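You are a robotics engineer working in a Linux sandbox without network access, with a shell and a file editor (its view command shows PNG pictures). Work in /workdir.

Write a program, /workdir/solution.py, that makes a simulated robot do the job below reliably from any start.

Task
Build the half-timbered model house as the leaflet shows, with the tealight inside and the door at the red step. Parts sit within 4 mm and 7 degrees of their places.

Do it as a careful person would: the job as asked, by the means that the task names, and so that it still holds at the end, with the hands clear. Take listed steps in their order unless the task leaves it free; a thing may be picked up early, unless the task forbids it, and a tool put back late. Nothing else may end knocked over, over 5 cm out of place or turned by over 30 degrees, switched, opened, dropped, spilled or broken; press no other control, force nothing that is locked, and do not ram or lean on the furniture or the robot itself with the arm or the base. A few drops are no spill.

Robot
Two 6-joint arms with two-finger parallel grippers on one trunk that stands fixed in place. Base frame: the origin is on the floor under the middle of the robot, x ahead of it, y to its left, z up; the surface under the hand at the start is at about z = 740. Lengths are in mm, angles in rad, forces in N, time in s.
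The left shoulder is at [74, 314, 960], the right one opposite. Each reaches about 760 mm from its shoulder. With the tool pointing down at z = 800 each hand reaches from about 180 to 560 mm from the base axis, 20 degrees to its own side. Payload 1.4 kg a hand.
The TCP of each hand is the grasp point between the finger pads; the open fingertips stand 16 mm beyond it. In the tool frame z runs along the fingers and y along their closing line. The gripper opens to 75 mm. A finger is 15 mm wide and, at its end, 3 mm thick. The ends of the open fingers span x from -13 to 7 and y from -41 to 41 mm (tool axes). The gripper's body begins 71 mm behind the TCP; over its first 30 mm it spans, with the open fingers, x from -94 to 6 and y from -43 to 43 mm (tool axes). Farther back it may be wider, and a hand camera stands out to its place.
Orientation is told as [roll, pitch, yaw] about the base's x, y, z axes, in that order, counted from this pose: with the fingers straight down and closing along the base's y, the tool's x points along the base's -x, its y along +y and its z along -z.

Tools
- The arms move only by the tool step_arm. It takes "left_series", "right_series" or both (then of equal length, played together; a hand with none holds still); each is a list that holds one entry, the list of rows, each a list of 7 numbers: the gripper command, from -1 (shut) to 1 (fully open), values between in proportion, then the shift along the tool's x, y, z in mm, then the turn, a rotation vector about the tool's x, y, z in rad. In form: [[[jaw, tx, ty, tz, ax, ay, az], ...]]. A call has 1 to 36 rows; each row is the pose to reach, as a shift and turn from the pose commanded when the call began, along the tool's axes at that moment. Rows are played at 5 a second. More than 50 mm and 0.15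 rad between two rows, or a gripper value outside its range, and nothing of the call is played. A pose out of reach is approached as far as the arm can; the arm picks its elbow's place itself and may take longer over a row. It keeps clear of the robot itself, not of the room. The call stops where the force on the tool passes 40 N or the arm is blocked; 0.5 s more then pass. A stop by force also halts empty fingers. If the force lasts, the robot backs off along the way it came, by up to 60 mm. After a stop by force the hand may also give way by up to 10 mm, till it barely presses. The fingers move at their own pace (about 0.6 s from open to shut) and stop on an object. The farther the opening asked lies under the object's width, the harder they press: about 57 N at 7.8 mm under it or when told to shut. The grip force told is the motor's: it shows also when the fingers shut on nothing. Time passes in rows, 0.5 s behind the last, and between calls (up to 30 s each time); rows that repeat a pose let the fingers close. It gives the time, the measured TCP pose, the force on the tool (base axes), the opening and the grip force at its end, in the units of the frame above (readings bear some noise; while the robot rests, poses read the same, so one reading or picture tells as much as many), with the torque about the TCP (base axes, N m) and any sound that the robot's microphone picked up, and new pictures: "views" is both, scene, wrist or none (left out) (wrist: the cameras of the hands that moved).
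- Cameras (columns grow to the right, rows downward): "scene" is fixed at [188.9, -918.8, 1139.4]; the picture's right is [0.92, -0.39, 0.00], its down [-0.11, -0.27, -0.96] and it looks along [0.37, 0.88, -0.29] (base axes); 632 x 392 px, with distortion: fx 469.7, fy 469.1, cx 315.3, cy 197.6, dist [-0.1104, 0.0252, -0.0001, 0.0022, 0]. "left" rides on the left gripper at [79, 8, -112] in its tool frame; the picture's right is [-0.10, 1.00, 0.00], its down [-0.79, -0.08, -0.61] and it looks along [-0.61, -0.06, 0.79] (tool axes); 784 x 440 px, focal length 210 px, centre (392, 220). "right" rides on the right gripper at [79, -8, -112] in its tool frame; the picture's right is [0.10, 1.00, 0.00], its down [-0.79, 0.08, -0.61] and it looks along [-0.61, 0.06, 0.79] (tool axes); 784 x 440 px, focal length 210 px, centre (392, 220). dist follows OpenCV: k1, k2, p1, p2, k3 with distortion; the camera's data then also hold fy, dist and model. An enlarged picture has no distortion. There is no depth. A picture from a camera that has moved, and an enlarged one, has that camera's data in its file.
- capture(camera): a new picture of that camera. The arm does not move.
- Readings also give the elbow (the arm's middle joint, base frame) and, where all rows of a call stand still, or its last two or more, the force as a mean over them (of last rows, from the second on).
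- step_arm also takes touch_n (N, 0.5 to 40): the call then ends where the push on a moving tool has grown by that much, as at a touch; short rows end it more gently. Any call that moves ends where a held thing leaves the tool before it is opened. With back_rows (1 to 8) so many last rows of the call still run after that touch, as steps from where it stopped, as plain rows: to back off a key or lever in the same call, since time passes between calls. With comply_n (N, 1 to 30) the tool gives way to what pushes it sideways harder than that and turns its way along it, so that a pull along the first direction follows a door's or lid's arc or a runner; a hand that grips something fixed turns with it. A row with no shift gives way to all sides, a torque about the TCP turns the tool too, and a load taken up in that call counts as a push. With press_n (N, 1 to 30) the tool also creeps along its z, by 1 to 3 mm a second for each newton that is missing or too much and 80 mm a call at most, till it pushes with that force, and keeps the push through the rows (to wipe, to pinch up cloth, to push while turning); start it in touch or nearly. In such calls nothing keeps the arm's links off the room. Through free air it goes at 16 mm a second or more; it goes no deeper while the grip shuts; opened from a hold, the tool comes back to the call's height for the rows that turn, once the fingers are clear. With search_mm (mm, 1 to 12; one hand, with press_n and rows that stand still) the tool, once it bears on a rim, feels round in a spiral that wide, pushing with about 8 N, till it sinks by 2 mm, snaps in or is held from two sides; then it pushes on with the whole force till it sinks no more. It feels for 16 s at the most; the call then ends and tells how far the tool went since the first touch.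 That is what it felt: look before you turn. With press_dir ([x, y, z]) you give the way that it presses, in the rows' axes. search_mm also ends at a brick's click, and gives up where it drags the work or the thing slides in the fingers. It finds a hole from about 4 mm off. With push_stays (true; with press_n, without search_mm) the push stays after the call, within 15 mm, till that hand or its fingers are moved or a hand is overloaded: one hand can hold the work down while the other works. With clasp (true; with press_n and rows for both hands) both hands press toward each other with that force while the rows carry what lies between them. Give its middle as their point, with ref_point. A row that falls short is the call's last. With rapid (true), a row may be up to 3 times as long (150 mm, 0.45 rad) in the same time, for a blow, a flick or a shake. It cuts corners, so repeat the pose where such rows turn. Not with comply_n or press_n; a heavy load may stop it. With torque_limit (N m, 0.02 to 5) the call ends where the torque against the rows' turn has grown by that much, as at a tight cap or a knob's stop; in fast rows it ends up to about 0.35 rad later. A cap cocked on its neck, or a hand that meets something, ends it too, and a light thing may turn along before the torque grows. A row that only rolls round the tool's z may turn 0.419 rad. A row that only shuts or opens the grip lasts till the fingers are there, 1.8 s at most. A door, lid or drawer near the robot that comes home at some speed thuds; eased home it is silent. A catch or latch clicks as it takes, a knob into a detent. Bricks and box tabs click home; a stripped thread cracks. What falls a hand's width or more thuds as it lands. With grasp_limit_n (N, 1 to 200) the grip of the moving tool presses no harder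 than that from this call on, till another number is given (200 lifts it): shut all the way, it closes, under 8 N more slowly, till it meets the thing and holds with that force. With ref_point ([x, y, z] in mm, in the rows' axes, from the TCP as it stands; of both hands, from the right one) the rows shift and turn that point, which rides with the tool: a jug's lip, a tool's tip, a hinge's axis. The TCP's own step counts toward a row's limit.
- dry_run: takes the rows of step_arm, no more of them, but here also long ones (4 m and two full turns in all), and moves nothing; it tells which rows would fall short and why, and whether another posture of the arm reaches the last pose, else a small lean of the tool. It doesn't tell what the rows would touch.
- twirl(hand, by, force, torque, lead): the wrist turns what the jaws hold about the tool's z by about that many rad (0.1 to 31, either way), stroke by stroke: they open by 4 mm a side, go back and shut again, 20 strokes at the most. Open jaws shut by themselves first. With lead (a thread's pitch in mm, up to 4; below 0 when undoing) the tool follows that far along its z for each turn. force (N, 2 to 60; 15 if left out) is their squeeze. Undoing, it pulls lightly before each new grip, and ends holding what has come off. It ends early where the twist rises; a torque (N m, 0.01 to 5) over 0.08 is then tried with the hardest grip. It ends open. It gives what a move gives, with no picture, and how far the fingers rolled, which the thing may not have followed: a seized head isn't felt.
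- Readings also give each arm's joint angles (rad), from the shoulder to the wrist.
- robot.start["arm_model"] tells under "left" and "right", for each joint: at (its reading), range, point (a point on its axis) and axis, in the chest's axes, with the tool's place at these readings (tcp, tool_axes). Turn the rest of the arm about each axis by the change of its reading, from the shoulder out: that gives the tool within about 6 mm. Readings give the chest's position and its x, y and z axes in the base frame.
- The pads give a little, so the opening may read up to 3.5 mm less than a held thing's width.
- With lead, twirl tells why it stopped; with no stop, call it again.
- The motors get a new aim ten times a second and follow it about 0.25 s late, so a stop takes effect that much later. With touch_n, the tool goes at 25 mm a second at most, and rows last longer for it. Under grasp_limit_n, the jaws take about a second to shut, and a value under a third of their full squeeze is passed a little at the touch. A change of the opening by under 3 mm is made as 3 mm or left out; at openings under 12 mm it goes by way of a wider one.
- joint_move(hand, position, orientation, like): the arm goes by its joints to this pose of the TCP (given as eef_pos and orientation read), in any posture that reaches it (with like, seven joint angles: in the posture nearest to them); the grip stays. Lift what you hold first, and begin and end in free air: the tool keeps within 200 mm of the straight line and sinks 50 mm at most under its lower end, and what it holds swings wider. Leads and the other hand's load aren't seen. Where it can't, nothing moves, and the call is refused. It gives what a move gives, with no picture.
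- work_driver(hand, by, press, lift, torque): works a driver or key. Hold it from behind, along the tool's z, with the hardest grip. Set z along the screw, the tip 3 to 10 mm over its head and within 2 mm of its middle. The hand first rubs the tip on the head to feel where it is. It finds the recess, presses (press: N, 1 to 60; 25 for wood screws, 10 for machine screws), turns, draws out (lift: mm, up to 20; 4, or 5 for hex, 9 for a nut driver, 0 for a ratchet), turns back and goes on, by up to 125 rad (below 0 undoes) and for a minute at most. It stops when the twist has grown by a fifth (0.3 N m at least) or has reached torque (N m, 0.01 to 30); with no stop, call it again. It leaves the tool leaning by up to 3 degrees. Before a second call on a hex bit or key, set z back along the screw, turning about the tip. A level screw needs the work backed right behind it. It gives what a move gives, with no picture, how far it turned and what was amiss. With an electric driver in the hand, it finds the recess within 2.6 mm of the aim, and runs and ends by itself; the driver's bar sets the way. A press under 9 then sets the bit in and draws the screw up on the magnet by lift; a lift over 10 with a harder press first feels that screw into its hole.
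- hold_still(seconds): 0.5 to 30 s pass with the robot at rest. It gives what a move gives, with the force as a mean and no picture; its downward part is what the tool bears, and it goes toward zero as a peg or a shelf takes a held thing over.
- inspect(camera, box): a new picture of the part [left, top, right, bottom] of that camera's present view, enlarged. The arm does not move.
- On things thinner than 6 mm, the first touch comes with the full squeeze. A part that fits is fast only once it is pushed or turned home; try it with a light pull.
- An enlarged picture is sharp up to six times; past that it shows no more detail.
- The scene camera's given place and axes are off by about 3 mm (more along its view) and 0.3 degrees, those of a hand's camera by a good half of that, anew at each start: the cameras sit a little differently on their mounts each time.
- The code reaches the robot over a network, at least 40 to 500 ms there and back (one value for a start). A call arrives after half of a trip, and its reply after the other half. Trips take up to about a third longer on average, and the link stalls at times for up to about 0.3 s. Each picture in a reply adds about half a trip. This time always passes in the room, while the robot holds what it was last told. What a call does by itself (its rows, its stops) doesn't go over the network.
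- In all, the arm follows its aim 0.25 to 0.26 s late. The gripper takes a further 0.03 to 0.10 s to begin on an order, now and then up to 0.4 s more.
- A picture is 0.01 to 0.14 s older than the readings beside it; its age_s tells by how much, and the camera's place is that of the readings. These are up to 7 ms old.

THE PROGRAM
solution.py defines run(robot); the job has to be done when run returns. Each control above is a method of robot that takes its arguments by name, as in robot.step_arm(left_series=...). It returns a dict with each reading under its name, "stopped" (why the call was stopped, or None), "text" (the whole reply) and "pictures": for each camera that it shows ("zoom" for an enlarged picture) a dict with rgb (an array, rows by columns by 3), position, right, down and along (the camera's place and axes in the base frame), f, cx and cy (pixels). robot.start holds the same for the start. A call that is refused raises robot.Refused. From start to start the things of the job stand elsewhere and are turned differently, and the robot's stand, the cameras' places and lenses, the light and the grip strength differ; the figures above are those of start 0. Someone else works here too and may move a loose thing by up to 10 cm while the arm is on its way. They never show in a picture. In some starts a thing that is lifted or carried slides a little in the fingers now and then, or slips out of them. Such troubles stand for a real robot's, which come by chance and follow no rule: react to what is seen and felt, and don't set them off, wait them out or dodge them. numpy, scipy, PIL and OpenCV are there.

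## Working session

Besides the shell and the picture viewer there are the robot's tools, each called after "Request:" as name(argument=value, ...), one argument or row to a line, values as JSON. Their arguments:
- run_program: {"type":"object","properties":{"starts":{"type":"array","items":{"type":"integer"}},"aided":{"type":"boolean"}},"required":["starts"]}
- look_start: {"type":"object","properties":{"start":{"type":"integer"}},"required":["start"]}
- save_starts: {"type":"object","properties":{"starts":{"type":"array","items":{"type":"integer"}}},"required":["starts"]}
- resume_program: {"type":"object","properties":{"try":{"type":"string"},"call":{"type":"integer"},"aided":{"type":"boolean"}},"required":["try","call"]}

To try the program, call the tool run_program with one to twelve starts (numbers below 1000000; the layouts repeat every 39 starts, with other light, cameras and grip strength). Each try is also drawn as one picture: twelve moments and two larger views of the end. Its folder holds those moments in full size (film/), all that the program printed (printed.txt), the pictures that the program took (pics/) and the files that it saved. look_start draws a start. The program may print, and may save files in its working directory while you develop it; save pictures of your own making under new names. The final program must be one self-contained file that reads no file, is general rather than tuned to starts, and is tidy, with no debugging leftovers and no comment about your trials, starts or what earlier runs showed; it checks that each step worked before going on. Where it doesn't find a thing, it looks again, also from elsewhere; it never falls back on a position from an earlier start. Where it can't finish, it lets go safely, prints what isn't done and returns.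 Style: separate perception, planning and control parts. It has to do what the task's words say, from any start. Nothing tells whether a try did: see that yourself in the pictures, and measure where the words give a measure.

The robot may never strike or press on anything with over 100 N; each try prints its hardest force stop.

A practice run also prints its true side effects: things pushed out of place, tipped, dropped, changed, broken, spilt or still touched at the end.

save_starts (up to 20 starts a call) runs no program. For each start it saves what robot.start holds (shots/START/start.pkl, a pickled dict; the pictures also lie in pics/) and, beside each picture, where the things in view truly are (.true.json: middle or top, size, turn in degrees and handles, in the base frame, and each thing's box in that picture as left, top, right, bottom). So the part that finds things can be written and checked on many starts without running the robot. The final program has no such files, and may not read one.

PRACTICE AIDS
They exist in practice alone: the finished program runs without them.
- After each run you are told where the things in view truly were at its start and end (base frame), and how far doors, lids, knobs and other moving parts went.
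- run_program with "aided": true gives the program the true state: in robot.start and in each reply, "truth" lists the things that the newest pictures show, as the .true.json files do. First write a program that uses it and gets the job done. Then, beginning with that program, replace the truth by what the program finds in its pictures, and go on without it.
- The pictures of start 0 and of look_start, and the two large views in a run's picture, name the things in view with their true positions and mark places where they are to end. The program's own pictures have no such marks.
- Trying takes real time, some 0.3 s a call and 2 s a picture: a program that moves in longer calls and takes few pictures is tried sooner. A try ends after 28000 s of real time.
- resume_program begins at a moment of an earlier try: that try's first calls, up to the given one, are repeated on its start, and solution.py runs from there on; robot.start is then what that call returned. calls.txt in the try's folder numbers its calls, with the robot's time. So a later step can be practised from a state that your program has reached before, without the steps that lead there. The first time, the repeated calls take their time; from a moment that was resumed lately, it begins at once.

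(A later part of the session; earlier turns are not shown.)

```bash
cd /workdir && cat src/68_lookout.py src/70_skills.py
```

```text
# ======================================================================
# Perception at work: finding the kit, and checking each step
# ======================================================================

SURVEY_POSES = [(-3 * DEG, 270, 1015), (25 * DEG, 370, 1105)]  # lean, reach and height of the tools
LOOK_SPOTS = [(x, y, TABLE_Z) for x in (620, 350) for y in (-400, -50, 100, 450)]
LOOSE_KINDS = (PLINTH, PANEL_RACK, POST_RACK, FRAME, ROOF, ROOF, GABLE, GABLE, RIDGE, CHIMNEY, TEALIGHT)
UNSEEN = pose((0, 0, -5000))
IN_RACK = spread(0.4, 0.4, 0.2, 1 * DEG, 1 * DEG, 2 * DEG)
SEATED = spread(0.6, 0.6, 0.2, 0.5 * DEG, 0.5 * DEG, 1.5 * DEG)
ASTRAY = spread([3] * 3, [5 * DEG] * 3)
LEANING = spread(2.5, 2.5, 2, 9 * DEG, 9 * DEG, 5 * DEG)
SEARCH_RADIUS = 160.0


def sliding(thing, shift, turn, rise=0.0):
    """The doubt that comes of sliding over the table, in the thing's axes."""
    axes = adjoint(pose(rotation=thing.pose[:3, :3].T))
    return axes @ spread(shift, shift, rise, rise / 170, rise / 170, turn) @ axes.T


def between_pads(thing, shift, turn, across=0.0, tilt=0.0):
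    """The doubt that comes of sliding between the fingers, in the thing's axes."""
    axes = adjoint(inverse(thing.place) @ pose((0, 0, PAD)))
    return axes @ spread(shift, across, shift, tilt, turn, tilt) @ axes.T


def corners_of(thing):
    return apply(thing.pose, thing.kind.hull.corners)


def base_of(thing):
    """The thing that stands on the table or is in a hand, with this one on it."""
    return base_of(thing.support) if isinstance(thing.support, Thing) else thing


def offset_between(kind, place, other):
    """How far the middle of a thing lies from where it would at another pose, and how far it is turned."""
    middle = pose(kind.shape.middle)
    distance, angle = min((gap(place @ middle, other @ turn @ middle) for turn in kind.turns), key=lambda each: each[1])
    if kind.shape.round_about_z:
        angle = np.arccos(min(1.0, place[:3, 2] @ other[:3, 2]))
    return distance, angle


class Lookout:
    def __init__(self, crew):
        self.crew, self.world, self.cameras, self.sight = crew, crew.world, crew.cameras, Sight(crew.world)
        for kind in LOOSE_KINDS:
            thing = self.world.add_thing(kind, None, UNSEEN, ON_TABLE)
            for racked, place in RACKED.get(kind, ()):
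                self.world.add_thing(racked, thing, place, IN_RACK)

    def survey(self):
        """Finds the kit on the table; looks from more places for what doesn't show at first."""
        planner, views = self.crew.planner, []
        for lean, reach, height in SURVEY_POSES:
            for hand, arm in self.crew.arms.items():
                tool = pose(arm_base(hand.side) * [1, 1, 0] + (reach, 0, height), rot_y(-lean) @ FINGERS_DOWN)
                with contextlib.suppress(Trouble):
                    arm.travel([hand.joints, joints_for(tool, hand.side)])
                views.append(self.cameras[hand].wide_view())
                planner.waiting[hand] = hand.joints
        missing = [thing for thing in self.world.things if thing.support is None and not self.sight.find(views, thing)]
        planner.ground = Ground(self.sight, views)
        for spot in LOOK_SPOTS:
            if missing and (view := self.view_from_elsewhere(np.array(spot))):
                missing = [thing for thing in missing if not self.sight.find([view], thing)]
                planner.ground.add(self.sight, [view])

    def view_from_elsewhere(self, spot, distance=380.0, radius=SEARCH_RADIUS):
        """A view of the table round a spot, from a new place each time; None if no hand gets there."""
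        for hand in sorted(self.world.hands, key=lambda hand: hand.side * spot[1] + self.crew.rng.normal(0, 80)):
            last = unit(hand.camera.pose[:3, 3] - spot)
            joints = viewpoint(self.crew.planner.room(hand), self.crew.cover(hand), spot, distance, 55 * DEG, self.crew.rng,
                               lambda q, cameras: 12 * np.maximum(unit(cameras - spot) @ last - 0.8, 0))
            with contextlib.suppress(Trouble):
                if joints is not None:
                    self.crew.make_way_for(hand)
                    self.crew.go_to(hand, joints)
                    return self.view_round(hand, spot, radius)
        return None

    def view_round(self, hand, spot, radius=SEARCH_RADIUS):
        return self.cameras[hand].view_of(np.c_[circle(radius, *spot[:2], 8), np.full(8, max(spot[2], TABLE_Z + 30))], 0)

    def looks(self, spot):
        """Views round a spot, if there is one, and then of the whole table; each with the distance to search within."""
        if spot is not None:
            yield [self.view_round(hand, spot) for hand in self.world.hands], SEARCH_RADIUS
        for each, radius in [(spot, SEARCH_RADIUS)] * 3 * (spot is not None) + [(np.array(each), np.inf) for each in LOOK_SPOTS]:
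            if view := self.view_from_elsewhere(each):
                yield [view], radius

    def search(self, thing):
        """Looks for a thing in the seats that it may have dropped into, near where it was, and then everywhere."""
        spot = np.r_[apply(thing.pose, thing.kind.shape.middle)[:2], TABLE_Z] if thing.known else None
        boards = [each for each in self.world.things if each.kind in BOARD_TOPS and each.known and thing.kind.holds]
        low = [body for body in self.crew.planner.standing([thing]) if body.high[2] < TABLE_Z + 55]
        floors = Room(None, np.full(MAP_SIZE, TABLE_Z), low).heights
        levels = sorted({TABLE_Z} | {TABLE_Z + BOARD_TOPS[board.kind] for board in boards})
        highest = cv2.dilate(floors, disc(20)) + 5
        thing.seat = None
        if thing.kind.holds:
            self.world.reset(thing, None, UNSEEN, ON_TABLE)
        for views, radius in self.looks(spot):
            for goal in thing.haunts:
                if self.shows_at(views, thing, goal, SURE_FIT):
                    return self.accept(thing, goal)
                self.world.reset(thing, None, UNSEEN, ON_TABLE)

            def allowed(points):
                near = spot is None or np.linalg.norm(points[:, :2] - spot[:2], axis=1) < radius
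                return near & in_work_area(points) & (points[:, 2] < look_up(highest, points))

            quality = self.sight.find(views, thing, allowed, boards, floors, levels)
            plain = quality > PLAIN_FIT and stands_on_table(thing.kind, thing.pose) and not thing.kind.slender
            if plain or quality and self.look_closer(thing):
                return self.crew.planner.ground.add(self.sight, views)
            if thing.kind.holds:
                self.world.reset(thing, None, UNSEEN, ON_TABLE)
        if not self.search_house_top(thing):
            self.world.reset(thing, None, UNSEEN, ON_TABLE)

    def search_house_top(self, thing):
        """Looks for a gable or the ridge beam on the timber frame; tells whether it is there."""
        frames = self.world.carriers(GABLE)
        if not frames or not thing.kind.fallen_holds:
            return False
        top = apply(frames[0].pose, (0, 0, GABLE_Z - FRAME_Z))
        house = [each for each in self.world.things if each.known and each is not thing and base_of(each) is base_of(frames[0])
                 and each.pose[2, 3] < top[2] - 5]
        floors = Room(None, np.full(MAP_SIZE, TABLE_Z), [Body(each.kind.hull, each.pose) for each in house]).heights

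        def allowed(points):
            return (np.abs(apply(inverse(frames[0].pose), points)[:, :2]) < FRAME.hull.high[:2]).all(1)

        views = [view for _ in range(2) if (view := self.view_from_elsewhere(top, 300, 130))]
        return self.sight.find(views, thing, allowed, house, floors, [top[2]]) > SURE_FIT and self.look_closer(thing)

    def look_closer(self, thing):
        """Measures a thing that seems to have been found from near by, from two sides; tells whether it is there."""
        views, middle, size = [], apply(thing.pose, thing.kind.shape.middle), thing.kind.shape.radius
        self.world.rest_on_table(thing)
        for _ in range(2):
            view = self.view_from_elsewhere(middle, 200 + size, 40 + size)
            there = view and self.sight.follow(view, thing, spread([5] * 3, [7 * DEG] * 3))
            if there is False:
                return False
            self.world.rest_on_table(thing)
            views += [view] * bool(there)
        if views and thing.kind in (CORNER_POST, WALL_POST):
            self.sight.pick_turn(views, thing, np.arange(4 // len(thing.kind.turns)) * np.pi / 2)
        return bool(views)

    def locate(self, hand, thing, leeway=(10, 7 * DEG)):
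        """Measures a thing that a hand works on; tells whether it is there, or None if it is hidden."""
        base = base_of(thing)
        view = self.cameras[hand].view_of(np.vstack([corners_of(thing), corners_of(base)]), 10 + leeway[0])
        there = self.sight.follow(view, base, (sliding if base.support is None else between_pads)(base, *leeway))
        if there and base is not thing and self.sight.follow(view, thing, LEANING, POOR_FIT, 0.3) is False:
            raise Missing(thing)
        return there

    def sight_work(self, hand, thing, goal, close):
        """Measures a held part against the place where it goes, with both cameras."""
        support, corners = goal.support, thing.kind.hull.corners
        foot = corners[corners[:, 2] < 20]
        points = np.vstack([apply(thing.pose, foot if close else corners), apply(goal.pose @ pose((0, 0, goal.depth)), foot)])
        views = [self.cameras[hand].view_of(points if close or support is None else np.vstack([points, corners_of(support)]),
                                            35 if close else 10)]
        if support is not None and self.sight.follow(views[0], support, sliding(support, 8, 5 * DEG)) is False and not close:
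            raise Missing(support)
        found = self.sight_part(views[0], thing, goal)
        if support is not None:
            view = self.cameras[self.world.other(hand)].view_of(np.vstack([points, corners_of(support)]), 10)
            if self.sight.follow(view, support):
                views.append(view)
                found = self.sight_part(view, thing, goal) or found
        if found is False and support is not None:
            raise Trouble(f"the {thing.kind.name} doesn't show in the hand")
        if goal.final and not close:
            self.review(views)

    def sight_part(self, view, thing, goal):
        """Measures a held part, which may have slid in the fingers, and the parts that it is to rest on."""
        for carrier in self.world.carriers(thing.kind) if goal.final else ():
            self.sight.follow(view, carrier)
        return (self.sight.follow(view, thing, between_pads(thing, 4, 8 * DEG))
                or self.sight.follow(view, thing, between_pads(thing, 9, 22 * DEG)))

    def review(self, views):
        """Looks whether the parts that were built in are still there."""
        for thing in self.world.things:
            if thing.built and self.sight.is_gone(views, thing):
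                thing.haunts = [thing.seat]
                raise Missing(thing)

    def shows_at(self, views, thing, goal, least=GOOD_FIT):
        """Takes a part to stand at a goal, and tells whether the views show it there or close by."""
        support, shown = goal.support, False
        self.world.reset(thing, support, inverse(support.pose) @ self.world.seat_pose(thing.kind, goal), SEATED)
        views = [view for view in views if self.sight.follow(view, support, sliding(support, 8, 5 * DEG)) is not False]
        for view in sorted(views, key=lambda view: -self.sight.extent(view, thing)):
            leeway = None if shown else ASTRAY if goal.final else LEANING
            shown = self.sight.follow(view, thing, leeway, least, 0.1, witnesses=[each for each in views if each is not view]) or shown
        return shown

    @staticmethod
    def accept(thing, goal):
        distance, angle = offset_between(thing.kind, thing.pose, goal.pose)
        if distance > 3.5 or angle > 6 * DEG:
            raise Trouble(f"the {thing.kind.name} stands {distance:.1f} mm and {angle / DEG:.0f} degrees off")
        thing.seat = goal if goal.final else None

    def confirm(self, hand, thing, goal):
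        """Looks whether a part that was let go stands at its goal."""
        points = np.vstack([corners_of(thing), corners_of(goal.support)])
        views = [self.cameras[each].view_of(points) for each in (hand, self.world.other(hand))]
        if not self.shows_at(views, thing, goal):
            raise Missing(thing)
        self.accept(thing, goal)
        if goal.final:
            self.review(views)
# ======================================================================
# Control: shoving a thing, taking a part, and setting it into its place
# ======================================================================

GENTLE_GRIP, FULL_GRIP = 15, 200
DABS = 15
DAB_DEPTH = 3.8
MOST_TRIM = np.array([2.5, 2.5, 0.03])


class Insertion:
    """Lowers a held part into its seat, dabbing until it finds the way in."""

    def __init__(self, crew, hand, thing, goal):
        self.world, self.arm, self.thing, self.goal = crew.world, crew.arms[hand], thing, goal
        self.way_in = np.r_[ENTRY_SHIFTS.get(thing.kind, (0, 0)), 0.0] if goal.final else np.zeros(3)
        self.aside, self.trim = self.way_in, np.zeros(3)  # in x, y and yaw: where it aims, and what the arm needs on top
        self.lag = 2.3  # so far the part stays over its command on the way down
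        self.misses, self.jams, self.rng = 0, 0, crew.rng

    @property
    def offset(self):
        return inverse(self.world.seat_pose(self.thing.kind, self.goal)) @ self.thing.pose

    @property
    def height(self):
        return self.offset[2, 3]

    @property
    def foot(self):
        return apply(self.thing.place, (0, 0, self.thing.kind.hull.low[2]))

    def tool_at(self, height):
        x, y, yaw = self.aside + self.trim
        return self.world.seat_pose(self.thing.kind, self.goal) @ flat_pose(x, y, height, yaw) @ inverse(self.thing.place)

    def hover(self, height, **options):
        self.arm.settle(self.tool_at(height), self.foot, **options)

    def lower(self, heights, force=0.0):
        forces = np.outer(np.linspace(0, force, len(heights)), -self.goal.pose[:3, 2])
        self.arm.press([self.tool_at(height - self.lag) for height in heights], forces, self.foot)
        self.world.loosen(self.thing, between_pads(self.thing, 0.3, 0.4 * DEG))
        for touched in self.world.carriers(self.thing.kind):
            self.world.loosen(touched, spread(0.15, 0.15, 0, 0.15 * DEG, 0.15 * DEG, 0.1 * DEG))
        self.world.loosen(self.goal.support, sliding(self.goal.support, 0.2, 0.1 * DEG))

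    @property
    def leniency(self):
        """A shallow seat can't be told from its rim for sure, so each miss makes the bounds wider."""
        return min(0.3 * self.misses, 1.5) * (self.goal.depth < 5)

    def is_past(self, rim):
        return self.height < rim - 1.3 + self.leniency

    def is_astray(self):
        return abs(self.offset[0, 3]) > SIDE_PLAY.get(self.thing.kind, np.inf)

    def aim_anew(self):
        self.misses += 1
        self.trim *= self.misses % 5 > 0
        self.aside = self.way_in + self.rng.uniform(-1, 1, 3) * (1, 1, 0.008) * min(0.3 * (self.misses - 1), 1.6)

    def learn_from_miss(self, rim):
        """Makes up for how the arm strayed in a dab that met the rim, and aims a little elsewhere."""
        miss = np.r_[self.offset[:2, 3], yaw_of(self.offset)] - self.aside
        self.trim = np.clip(self.trim - 0.4 * np.clip(miss, -MOST_TRIM, MOST_TRIM), -MOST_TRIM, MOST_TRIM)
        self.lag = min(self.lag + 0.7 * max(self.height - rim - 0.8, 0), 5.5)
        self.aim_anew()

    def dab(self, rim):
        """Comes down lightly on a rim; tells whether the part went past it."""
        top, bottom = np.clip(self.height, rim, rim + 2) + 3 + self.lag, max(rim - DAB_DEPTH, -1.0)
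        self.lower(np.r_[top, top, top, np.linspace(top, bottom, 9)[1:], bottom, bottom])
        return self.is_past(rim)

    def sink(self):
        """Follows the guides down; tells whether the part is near enough home to be let go."""
        stride, force = 5.0, 0.0
        while self.height > 1.5 and force < 4 and not self.is_astray():
            before = self.height
            self.lower(np.linspace(before, max(before - stride, -1.0), 7)[1:], force)
            if self.height < before - min(0.3 * stride, 0.5 * before):
                stride = 16.0
            elif self.height > self.goal.depth - 3 and force >= 1.5 * self.jams:
                self.jams += 1
                break
            else:
                stride, force = 5.0, force + 1.5
        if self.height > min(0.35 * self.goal.depth + 0.6, 7) + self.leniency or self.is_astray():
            return False
        self.aside = self.aside - 1.2 * self.way_in
        self.lower(np.linspace(self.height, -1.0, 6), 0.7)
        return True


class Builder:
    def __init__(self, crew, lookout):
        self.crew, self.lookout, self.world, self.arms = crew, lookout, crew.world, crew.arms
        self.gripped = 0.0  # the opening at which the fingers last met a part

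    def check_place(self, hand, thing, must_show):
        before = thing.pose
        there = self.lookout.locate(hand, thing)
        if there is False or must_show and not there:
            raise Missing(base_of(thing))
        distance, angle = offset_between(thing.kind, thing.pose, before)
        if distance > 14 or angle > 10 * DEG:
            raise Trouble(f"the {base_of(thing).kind.name} stands elsewhere now")

    def reach_for(self, hand, thing, station, approach):
        """Brings the tool to a pose that is given in a thing's frame."""
        arm, way = self.arms[hand], approach.corners[-1]
        if thing.support not in self.world.hands:
            self.crew.make_way_for(hand)
        self.crew.go_to(hand, joints_for(shifted(thing.pose @ station, way), hand.side), approach.opening)
        self.check_place(hand, thing, True)
        above = shifted(thing.pose @ station, way)
        with self.crew.way_out(hand, above):
            arm.glide(above, shifted(thing.pose @ station, unit(way) * 6))
            self.check_place(hand, thing, False)
            arm.settle(thing.pose @ station, within=2.0, tries=2)

    def shove(self, shove):
        """Pushes a thing over the table with the shut fingers, and looks where it has got to."""
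        hand, thing, arm = shove.hand, shove.thing, self.arms[shove.hand]
        self.reach_for(hand, thing, shifted(shove.tools[0], 5 * UP), shove.approach)
        first = thing.pose
        tools = first @ shove.tools
        with contextlib.suppress(Trouble):
            if shove.drags:
                arm.drag(tools, shove.tip)
            else:
                arm.push(tools, shove.tip, 0.6 * thing.kind.weight, min(0.6 * thing.kind.weight, 1.5))
        arm.relax()
        start, end, tip = (apply(tool, shove.tip) for tool in (tools[0], tools[-1], hand.pose))
        share = np.clip((tip - start) @ (end - start) / ((end - start) @ (end - start)), 0, 1.3)
        self.world.reset(thing, None, first @ blend(np.eye(4), shove.path[-1], share), sliding(thing, 4, 4 * DEG, 0.3))
        apart = shifted(hand.pose, 6 * UP if shove.drags else 3 * UP + SHOVE_GAP * unit((tools[-2] - tools[-1])[:3, 3]))
        arm.glide(apart, shifted(apart, shove.retreat.corners[-1]))
        if not self.lookout.locate(hand, thing, (12, 14 * DEG)):
            self.lookout.search(thing)
        if gap(thing.pose, first)[0] < 0.2 * gap(shove.path[-1], np.eye(4))[0]:
            thing.futile.add((hand, shove.contact))

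    def grip(self, thing, taking):
        """Shuts the fingers on a part."""
        hand, arm = taking.hand, self.arms[taking.hand]
        self.reach_for(hand, thing, taking.station, taking.approach)
        arm.set_jaw(0, grasp_limit_n=GENTLE_GRIP if thing.kind is TEALIGHT else FULL_GRIP)
        if not max(taking.width - 5.5, 1.0) < hand.opening < taking.width + 3:
            arm.set_jaw(taking.approach.opening)
            arm.glide(shifted(hand.pose, taking.approach.corners[-1]))
            self.world.loosen(base_of(thing), sliding(base_of(thing), 4, 4 * DEG))
            raise Missing(thing)
        if isinstance(thing.support, Thing):
            self.world.loosen(thing.support, sliding(thing.support, 1.0, 0.5 * DEG))
        self.world.hand_over(thing, hand)
        self.centre_in_hand(thing, taking)
        self.gripped = hand.opening

    def take(self, thing, taking):
        """Grips a part and lifts it into free air."""
        hand = taking.hand
        thing.haunts, thing.fumbles = [Goal(thing.support, thing.place, guided_depth(thing))] * (thing.support is not None), 0
        self.grip(thing, taking)
        lift = [shifted(hand.pose, corner) for corner in taking.lift.corners]
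        with self.crew.way_out(hand, lift[-1]):
            self.arms[hand].glide(*lift)
        self.check_grip(hand)

    def pass_on(self, thing, handing):
        """Holds a part out for the other hand, and lets go once that has it."""
        giver, arm = thing.support, self.arms[thing.support]
        self.crew.go_to(giver, joints_for(handing.held_out, giver.side))
        self.check_grip(giver)
        self.grip(thing, handing)
        arm.set_jaw(handing.retreat.opening)
        arm.glide(shifted(giver.pose, handing.retreat.corners[-1]))

    def centre_in_hand(self, thing, taking):
        """The closing fingers have centred the part and set it square between them."""
        slack = gap(taking.grip, taking.station)[1] > 1e-3
        if slack:
            thing.place = inverse(taking.grip) @ taking.station @ thing.place
        self.world.loosen(thing, between_pads(thing, 2.5 if slack else 0.7, (4 if slack else 1) * DEG, 5, 5 * DEG))
        information = np.linalg.inv(between_pads(thing, 300, 3, 0.3, 0.5 * DEG))
        self.world.absorb(thing, taking.hand, inverse(taking.grip), information)

    def has_grip(self, hand):
        return max(self.gripped - 5.0, 1.0) < hand.opening < self.gripped + 5.0

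    def check_grip(self, hand):
        if not self.has_grip(hand):
            raise Trouble(f"the {self.crew.held(hand).kind.name} has left the fingers")

    def set_down(self, thing, setting):
        """Carries a held part to its goal and lets it go there."""
        hand, goal, arm = setting.hand, setting.goal, self.arms[setting.hand]
        thing.haunts, thing.fumbles = [goal] * (goal.support is not None) + thing.haunts[-1:], thing.fumbles + 1
        self.crew.make_way_for(hand)
        self.crew.go_to(hand, joints_for(shifted(goal.pose @ inverse(thing.place), setting.entry.corners[-1]), hand.side))
        self.check_grip(hand)
        if goal.support is not None:
            self.crew.post_watcher(hand, thing, setting)
        self.lookout.sight_work(hand, thing, goal, False)
        if np.any(np.greater(gap(inverse(thing.place), setting.grip), (9, 7 * DEG))):
            raise Trouble(f"the {thing.kind.name} has shifted in the fingers")
        with self.crew.way_out(hand, *(shifted(goal.pose @ inverse(thing.place), corner) for corner in setting.entry.corners)):
            if goal.support is None:
                self.lay_down(hand, goal.pose @ inverse(thing.place))
            else:
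                self.insert(hand, thing, goal, setting.entry)
        arm.relax()
        arm.set_jaw(setting.retreat.opening)
        self.world.hand_over(thing, goal.support)
        arm.glide(shifted(hand.pose, setting.retreat.corners[-1]))
        if goal.support is None:
            level = rot_z(yaw_of(thing.pose @ inverse(goal.pose))) @ goal.pose[:3, :3]
            self.world.reset(thing, None, pose((*thing.pose[:2, 3], goal.pose[2, 3]), level), sliding(thing, 2, 2 * DEG, 0.3))
        else:
            self.lookout.confirm(hand, thing, goal)

    def lay_down(self, hand, tool):
        self.arms[hand].settle(shifted(tool, 2 * ENTRY_GAP * UP), tries=1)
        self.arms[hand].press(shifted(tool, np.outer(np.linspace(2, -3.3, 7), UP)), np.outer(np.linspace(0, 0.5, 7), -UP))

    def insert(self, hand, thing, goal, entry):
        insertion, rims = Insertion(self.crew, hand, thing, goal), [goal.depth]
        if goal.depth > 50 and np.hypot(*np.subtract(*entry.corners)[:2]) < 1:
            rims = [*PEG_TOPS, goal.depth]
        elif goal.depth > 50:
            self.arms[hand].settle(shifted(insertion.tool_at(0), entry.corners[-1]), insertion.foot, 1.5)
        insertion.hover(rims[0] + 2 * ENTRY_GAP, tries=1)
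        missed = None
        for _ in range(DABS + len(rims)):
            self.lookout.sight_work(hand, thing, goal, True)
            self.check_grip(hand)
            if missed is not None:
                insertion.learn_from_miss(missed)
            rim = next((each for each in rims if not insertion.is_past(each)), goal.depth)
            missed = None if insertion.dab(rim) else rim
            if missed is None and rim == goal.depth:
                if insertion.sink():
                    return
                insertion.aim_anew()
                if insertion.height < rim - 6:
                    self.arms[hand].glide(insertion.tool_at(rim + ENTRY_GAP))
        raise Trouble(f"the {thing.kind.name} doesn't go into its place")
```

```bash
cd /workdir && cat src/60_control.py src/58_move.py; cat runs/031_start244/printed.txt | cut -c1-200 | uniq -c
```

```text
# ======================================================================
# Control: moving the soft arms along planned ways
# ======================================================================

ROW_SHIFT, ROW_TURN, MOST_ROWS = 44.0, 0.13, 36
STIFFNESS = np.array([76.0, 80.0, 70.0, 10.5, 10.0, 10.0]) * 1000  # N mm for one rad
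FRICTION = np.array([4.5, 15.0, 9.0, 5.0, 9.0, 8.0]) / 1000  # how far a joint lags its command
SHAKE = np.array([6.0, 16.0, -13.0, 8.0, 10.0, 8.0]) / 1000  # just frees every joint
DYING_SHAKE = np.array([2.2, -2.0, 1.8, -1.6, 1.4, -1.2, 1.0, 0.0])[:, None] * SHAKE
STRAIGHT_ELBOW = 0.34
STRETCHED = 0.8  # from this angle of the shoulder on, the arm swings for a while after a move
HARDEST_PUSH, DRAG_PRESS = 14.0, 4.5


class Trouble(Exception):
    """A step didn't go as planned."""


class Missing(Trouble):
    def __init__(self, thing):
        super().__init__(f"the {thing.kind.name} isn't where it was")
        self.thing = thing


def read_pose(reply, name):
    return pose(reply[name + "_eef_pos"], Rotation.from_euler("xyz", reply[name + "_orientation"]).as_matrix() @ FINGERS_DOWN)


def paced(path, side, pace):
    """Picks rows from a dense path of joint angles, easing in and out; at pace 1 they are the longest allowed."""
    tools = forward(path, side)
    shifts = np.linalg.norm(np.diff(tools[:, :3, 3], axis=0), axis=1)
    turns = np.linalg.norm(np.diff(tools[:, :3, :3], axis=0), axis=(1, 2)) * ROOT_HALF
    effort = np.r_[0, np.cumsum(np.maximum(shifts / ROW_SHIFT, turns / ROW_TURN) + 1e-9)]
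    for count in itertools.count(1):
        steps = np.minimum(pace, 0.35 * np.minimum(np.arange(1, count + 1), np.arange(count, 0, -1)))
        if steps.sum() >= effort[-1]:
            marks = np.cumsum(steps) / steps.sum() * effort[-1]
            return np.stack([np.interp(marks, effort, column) for column in path.T], 1)


def against_friction(start, rows):
    """Leads each joint by its lag, in the direction in which it is about to move."""
    before, after = np.vstack([start, start, rows])[:len(rows)], np.vstack([rows, rows[-1], rows[-1]])[2:]
    return rows + FRICTION * np.clip((after - before) / (0.3 * FRICTION), -1, 1)


def push_lead(joints, side, force, point=(0, 0, 0)):
    """How far the commands have to lead the joints for a point on the tool to push with a force."""
    lever = forward(joints, side)[:3, :3] @ point
    return tool_jacobian(joints, side).T @ np.r_[force, np.cross(lever, force)] / STIFFNESS


class Arm:
    """Commands one arm. Rows are joint angles as the motors read them; poses are true ones."""

    def __init__(self, robot, world, hand):
        self.robot, self.world, self.hand = robot, world, hand
        self.command, self.command_known, self.resting = None, False, True
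        self.jaw, self.support = FULL_OPENING, 0.4 * UP  # the force that makes up for the arm's sag
        self.take_in(robot.start)

    def take_in(self, reply):
        name = self.hand.name
        self.posture = reply[name + "_joint angles"]
        self.world.take_readings(self.hand, joints_for(read_pose(reply, name), self.hand.side), reply[name + "_width"])

    def take_command(self):
        """Makes the present pose the commanded one, from which all rows count."""
        self.command = forward(self.hand.read_joints, self.hand.side)
        angles = Rotation.from_matrix(self.command[:3, :3] @ FINGERS_DOWN).as_euler("xyz")
        with contextlib.suppress(self.robot.Refused):
            self.take_in(self.robot.joint_move(hand=self.hand.name, position=self.command[:3, 3].tolist(),
                                               orientation=angles.tolist(), like=self.posture))
            self.command_known = True

    def send(self, tools, jaws, **options):
        """Has the tool go through poses as they are read, in as few calls as the limits allow."""
        while tools:
            series, last = [], self.command
            while tools and len(series) < MOST_ROWS and gap(self.command, last)[1] < 2.4:
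                share = 1 / max(1.0, *np.divide(gap(last, tools[0]), (49.0, 0.147)))
                self.jaw = jaws[0] if share < 1 else jaws.pop(0)
                last = blend(last, tools[0], share) if share < 1 else tools.pop(0)
                series.append([float(2 * self.jaw / FULL_OPENING - 1), *pose_twist(inverse(self.command) @ last).tolist()])
            try:
                reply = self.robot.step_arm(**{self.hand.name + "_series": [series]}, **options)
            except self.robot.Refused as refusal:
                raise Trouble(f"a move of the {self.hand.name} arm was refused: {refusal}") from None
            self.command = last
            self.take_in(reply)
            self.resting = self.hand.joints[1] < STRETCHED and np.linalg.norm(reply[self.hand.name + "_force"]) < 4
            if reply["stopped"] or "out of reach" in reply["text"]:
                self.command, self.command_known = read_pose(reply, self.hand.name), False
                raise Trouble(f"the {self.hand.name} arm stopped: {reply['stopped'] or 'out of reach'}")

    def come_to_rest(self):
        """Waits till the arm has stopped swinging, since a picture is older than its readings."""
        for _ in range(6):
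            if not self.resting:
                before = self.hand.pose
                self.take_in(self.robot.hold_still(seconds=0.5))
                self.resting = gap(before, self.hand.pose)[0] < 1.0

    def play(self, rows, jaws=None):
        if not self.command_known:
            self.take_command()
        side, force = self.hand.side, self.support + UP * sum(thing.kind.weight for thing in self.world.riders(self.hand))
        rows = np.array([row + push_lead(row, side, force) for row in rows])
        rows[:, 2] = np.maximum(rows[:, 2], STRAIGHT_ELBOW)
        self.send(list(forward(rows, side)), [self.jaw] * len(rows) if jaws is None else jaws)

    def rows_for(self, tools):
        rows = self.hand.reading_for(joints_for(tools, self.hand.side))
        if joint_room(rows).min() < -0.05:
            raise Trouble(f"the {self.hand.name} arm can't reach that far")
        return rows

    def travel(self, corners, opening=None):
        """Follows a path of true joint angles through free air."""
        path = np.vstack([np.linspace(a, b, 40) for a, b in zip(corners, corners[1:])])
        rows = paced(self.hand.reading_for(path), self.hand.side, 1.0)
        rows = np.vstack([against_friction(self.hand.read_joints, rows), rows[-1]])
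        half = len(rows) // 2
        self.play(rows, [self.jaw] * half + [self.jaw if opening is None else opening] * (len(rows) - half))

    def straight_rows(self, tools, pace):
        rows, at = [], self.hand.pose
        for tool in tools:
            path = self.rows_for(np.array([blend(at, tool, share) for share in np.linspace(0, 1, 12)]))
            rows.append(against_friction(path[0], paced(path, self.hand.side, pace)))
            at = tool
        return np.vstack(rows), path[-1]

    def glide(self, *tools, pace=0.35):
        """Moves the tool along straight lines."""
        rows, end = self.straight_rows(tools, pace)
        self.play(np.vstack([rows, rows[-1], end]))

    def settle(self, tool, point=(0, 0, 0), within=1.0, pace=0.35, tries=3):
        """Brings a point on the tool to rest at its place, shaking the joints free of their friction."""
        rows, end = self.straight_rows([tool], pace)
        for attempt in range(tries):
            lead_in = rows if attempt == 0 and gap(self.hand.pose, tool)[0] > 6 else np.zeros((0, 6))
            self.play(np.vstack([lead_in, end + DYING_SHAKE]))
            miss = apply(tool, point) - apply(self.hand.pose, point)
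            self.support = np.clip(self.support + 0.05 * miss.clip(-3, 3), -2, 2)
            if np.linalg.norm(miss) < within:
                break

    def press(self, tools, forces, point=(0, 0, 0)):
        """Goes through poses and pushes, one for each row, with shaking joints."""
        rows = self.rows_for(np.array(tools)) + [push_lead(self.hand.joints, self.hand.side, force, point) for force in forces]
        self.play(np.vstack([rows + 1.3 * SHAKE * (-1.0) ** np.arange(len(rows))[:, None], rows[-1]]))

    def push(self, tools, tip, force, down):
        """Pushes a load along a path with a point of the tool, and fits the force to how far that lags."""
        self.press([blend(self.hand.pose, tools[0], share) for share in (0.3, 0.6, 0.9, 1, 1)],
                   np.outer([0, 0.2, 0.5, 0.8, 1], -down * UP), tip)
        applied = 0.0
        for before, tool in zip(tools, tools[1:]):
            way = unit((tool - before)[:3, 3] * (1, 1, 0))
            shares = np.linspace(0, 1, 4 + int(abs(force - applied) / 2))[1:]
            self.press([blend(before, tool, share) for share in shares],
                       np.outer(applied + shares * (force - applied), way) - down * UP, tip)
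            lag = (apply(tool, tip) - apply(self.hand.pose, tip)) @ way
            applied, force = force, np.clip(force + 0.08 * np.clip(lag, -15, 15), 0, HARDEST_PUSH)

    def drag(self, tools, tip):
        """Presses a point of the tool on a thing and draws it along a path, briskly so that the point doesn't creep."""
        self.press([blend(self.hand.pose, tools[0], share) for share in (0.3, 0.6, 0.9, 1, 1, 1)],
                   np.outer([0, 0.2, 0.4, 0.6, 0.8, 1], -DRAG_PRESS * UP), tip)
        first, *path = self.rows_for(tools[::2])
        force = DRAG_PRESS * (0.5 * unit((tools[-1] - tools[0])[:3, 3] * (1, 1, 0)) - UP)
        rows = against_friction(first, np.array(path)) + [push_lead(row, self.hand.side, force, tip) for row in path]
        self.play(np.vstack([rows, rows[-1]]))

    def relax(self):
        self.play([self.hand.read_joints] * 2)

    def set_jaw(self, opening, **options):
        """Opens or shuts the fingers while the arm stays as it is."""
        self.send([self.command] * 2, [opening] * 2, **options)
# ======================================================================
# Planning: passing a fallen part from hand to hand, and the choice of the next move
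# ======================================================================

HANDING_ZONE = np.array([[260.0, -90.0, 1000.0], [460.0, 90.0, 1130.0]])
HANDING_LEG = 110.0  # about how far each hand has to draw back to be clear of the other


class Handing:
    """One hand picks a fallen part up and holds it out; the other takes it over by a proper hold."""

    def __init__(self, planner, thing, picking, place, grip, width, cost):
        self.thing, self.picking, self.held_out = thing, picking, place @ picking.grip
        self.hand, self.grip, self.station, self.width = planner.world.other(picking.hand), grip, grip, width
        part, tool = Body(thing.kind.hull, place), place @ grip
        self.approach = empty_leg(planner.room_beside(self.hand, thing, self.held_out, picking.width), part, tool, [(width + 26, 0.0)])
        self.retreat = empty_leg(planner.room_beside(picking.hand, thing, tool, width), part, self.held_out, [(picking.width + 20, 0.0)])
        self.cost = cost + picking.cost + self.approach.cost + self.retreat.cost


def handings_after(planner, thing, picking):
    """Some ways to go on from picking a part up."""
    def costs_for(hand, tools):
        return posture_costs(hand, tools) + posture_costs(hand, tools @ pose((0, 0, -HANDING_LEG)))

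    grips, count = grips_for(thing.kind), 30000
    places = pose(planner.rng.uniform(*HANDING_ZONE, (count, 3)), Rotation.random(count, planner.rng).as_matrix())
    giving = costs_for(picking.hand, places @ picking.grip)
    best, numbers = np.argsort(giving)[:3000], np.flatnonzero(grips.usual)
    costs = costs_for(planner.world.other(picking.hand), places[best, None] @ grips.tools[numbers])
    costs += giving[best, None] + grips.costs[numbers]
    for i, k in zip(*np.unravel_index(np.array(planner.shortlist(costs.ravel(), 18), int), costs.shape)):
        yield Handing(planner, thing, picking, places[best[i]], grips.tools[numbers[k]], grips.widths[numbers[k]], costs[i, k])


def plan_handing(planner, thing):
    """A way to get a proper hold on a part that has fallen over; None if there is none."""
    if not thing.kind.fallen_holds or thing.pose[2, 2] > 0.9:
        return None
    pickings = [each.check(number) for each in planner.takings(thing) for number in np.flatnonzero(np.isfinite(each.narrowed()))]
    best = None
    for picking in sorted(pickings, key=lambda each: each.cost)[:8]:
        for handing in handings_after(planner, thing, picking):
            if handing.cost < (best.cost if best else np.inf):
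                best = handing
        if best and best.cost < picking.cost + 3:
            break
    return best


def plan_move(planner, things, goals):
    """The next move toward having one of some like parts at one of the goals; None if there is none."""
    for allowance in (0.0, TIGHT_ALLOWANCE):
        planner.allowance = allowance
        if transfer := planner.next_transfer(things, goals):
            return transfer.taking.cost > AWKWARD and plan_fetch(planner, transfer.thing) or transfer
        plans = plan_handing, functools.partial(plan_fetch, stuck=True), plan_raking, plan_unblocking
        moves = (plan(planner, thing) for plan in plans for thing in things)
        if move := next(filter(None, moves), None):
            return move
    return None
      1 Setback: the post rack stands elsewhere now.
      1 Setback: the left arm can't reach that far.
      2 Setback: the right arm can't reach that far.
     16 Setback: the right arm has no clear way.
      1 Not built in: roof half, chimney.
```

```bash
cd /workdir && ls runs/031_start244/ && tail -n 22 runs/031_start244/calls.txt | cut -c1-420; cat src/25_arm.py | sed -n 1,106p
```

```text
calls.txt
film
film.png
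pics
printed.txt
solution.py
803 1531.7 s inspect
804 1534.6 s step_arm
805 1536.9 s step_arm
806 1538.4 s step_arm
807 1539.9 s step_arm
808 1544.6 s step_arm
809 1544.8 s inspect
810 1547.7 s step_arm
811 1550.0 s step_arm
812 1551.1 s step_arm
813 1552.4 s step_arm
814 1554.1 s step_arm
815 1557.3 s step_arm
816 1561.9 s step_arm
817 1563.1 s hold_still
818 1563.3 s inspect
819 1565.6 s step_arm
820 1566.8 s hold_still
821 1567.0 s inspect
822 1569.9 s step_arm
823 1571.4 s step_arm
824 1573.1 s step_arm
# ======================================================================
# The robot: kinematics and bodies. Side is +1 for the right arm, -1 for the left
# ======================================================================

JOINT_LOW = np.array([-1.7, -0.9, 0.44, -1.52, 0.3, -2.04])
JOINT_HIGH = np.array([1.7, 1.9, 2.7, 1.52, 2.84, 2.04])
UPPER_ARM, FOREARM, ELBOW_SET, WRIST, WRIST_SKEW = 264.0, 245.0, 60.0, 73.5, 0.0058
TCP = np.array([44.0, 0.0, 166.8])
FINGERS_DOWN = np.diag([-1.0, 1.0, -1.0])
PAD = 8.0  # from the TCP to the middle of the part of the fingers that grips
FULL_OPENING = 75.0
DEAD_ZONE = 85.0


def arm_base(side):
    return np.array([60.0, -300.0 * side, 960.0])


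def chain(q, side):
    """A point on each joint's axis, the axes, and the tool's pose."""
    turn = rot_z(side * q[..., 0])
    points, axes = [arm_base(side) + 0 * turn[..., 0]], [side * turn[..., 2]]
    point = points[0] + 20 * turn[..., 0]
    for angle, link in ((q[..., 1], (0, 0, UPPER_ARM)), (q[..., 2], (-ELBOW_SET, 0, FOREARM)),
                        (q[..., 3] + WRIST_SKEW, (0, 0, WRIST))):
        points.append(point)
        axes.append(turn[..., 1])
        turn = turn @ rot_y(angle)
        point = point + turn @ link
    axes.append(side * turn[..., 0])
    turn = turn @ rot_x(side * (q[..., 4] - np.pi / 2))
    axes.append(side * turn[..., 2])
    turn = turn @ rot_z(side * q[..., 5])
    return np.stack(points + [point, point], -2), np.stack(axes, -2), pose(point + turn @ TCP, turn)


def forward(q, side):
    return chain(q, side)[2]


def tool_jacobian(q, side):
    """Speed and spin of the TCP for each joint, in the base's axes."""
    points, axes, tool = chain(q, side)
    return np.vstack([np.cross(axes, tool[:3, 3] - points).T, axes.T])


def joints_for(tools, side):
    """Joint angles for tool poses; a pose out of reach gets a straight elbow."""
    turn = tools[..., :3, :3]
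    centre = tools[..., :3, 3] - turn @ TCP - arm_base(side)
    swing = np.arctan2(centre[..., 1], centre[..., 0])
    cos, sin = np.cos(swing)[..., None], np.sin(swing)[..., None]
    outward = cos * turn[..., 0, :] + sin * turn[..., 1, :]
    across = cos * turn[..., 1, :] - sin * turn[..., 0, :]
    pitch = np.arctan2(outward[..., 2], turn[..., 2, 2]) % (2 * np.pi)
    cos, sin = np.cos(pitch), np.sin(pitch)
    first = cos[..., None] * outward - sin[..., None] * turn[..., 2, :]
    tilt = np.arcsin(np.clip(-across[..., 2], -1, 1))
    roll = np.arctan2(-first[..., 1], first[..., 0])
    out = np.hypot(centre[..., 0], centre[..., 1]) - 20 - WRIST * sin
    up = centre[..., 2] - WRIST * cos
    lower = np.hypot(FOREARM, ELBOW_SET)
    bend_cos = (out ** 2 + up ** 2 - UPPER_ARM ** 2 - lower ** 2) / (2 * UPPER_ARM * lower)
    bend = np.arccos(np.clip(bend_cos, -1, 1))
    shoulder = np.arctan2(out, up) - np.arctan2(lower * np.sin(bend), UPPER_ARM + lower * np.cos(bend))
    elbow = bend + np.arctan2(ELBOW_SET, FOREARM)
    return np.stack([side * swing, shoulder, elbow, pitch - shoulder - elbow - WRIST_SKEW,
                     side * tilt + np.pi / 2, side * roll], -1)


def wrist_room(q):
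    """How far the wrist stays outside the zone over the shoulder, where the arm can't be steered."""
    upper, fore, wrist = np.moveaxis(np.cumsum(q[..., 1:4], -1), -1, 0)
    return 20 + UPPER_ARM * np.sin(upper) + FOREARM * np.sin(fore) - ELBOW_SET * np.cos(fore) + WRIST * np.sin(wrist) - DEAD_ZONE


def joint_room(q):
    """How far the joints stay from the limits that they work well within (below 0: beyond)."""
    return np.minimum(np.minimum(q - JOINT_LOW, JOINT_HIGH - q).min(-1), wrist_room(q) / 100)


def finger_shape(sign, grow=0.0):
    sections = [(16 + grow, -7, 7, 3), (0, -17, 7.5, 6.5), (-27, -41, 9, 13), (-48, -76, 10, 21), (-62, -96, 10, 25)]
    outlines = [rectangle(x0 - grow, x1 + grow, -sign * grow, sign * (thick + grow)) for _, x0, x1, thick in sections]
    return Shape([taper(outlines[k + 1], outlines[k], sections[k + 1][0], sections[k][0], HAND)
                  for k in range(len(sections) - 1)])


FINGERS = {sign: finger_shape(sign) for sign in (-1, 1)}
FINGER_SHADES = {sign: finger_shape(sign, 1.5) for sign in (-1, 1)}
PALM = Shape([block(-96, 10, -48, 48, -92, -62, HAND), prism(circle(30, -44, 0, 8), -167, -92, HAND),
              block(-92, -68, -25, 25, -122, -92, HAND)])
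CAMERA_MOUNT = Shape([block(72, 102, -23, 23, -138, -106, HAND), block(-20, 72, -15, 15, -133, -117, HAND)])
LINK_BALL = Shape([prism(circle(45, sides=8), -45, 45, HAND)])
STAND = Shape([block(-100, 166, -435, 435, 795, 850, HAND)])


def hand_bodies(opening, fingers=FINGERS):
    """The hand's shapes with their poses in the tool's frame; the fingers come first."""
    return [(fingers[s], pose((0, s * opening / 2, 0))) for s in (-1, 1)] + [(PALM, np.eye(4)), (CAMERA_MOUNT, np.eye(4))]


def link_balls(points):
    """Centres of balls that cover the arm between its joints, from the shoulder to the wrist."""
    shares = np.r_[np.arange(0, 2, 0.2), 2, 2.5, 3]
    return np.maximum(1 - np.abs(shares[:, None] - np.arange(4)), 0) @ points[..., 1:5, :]
```

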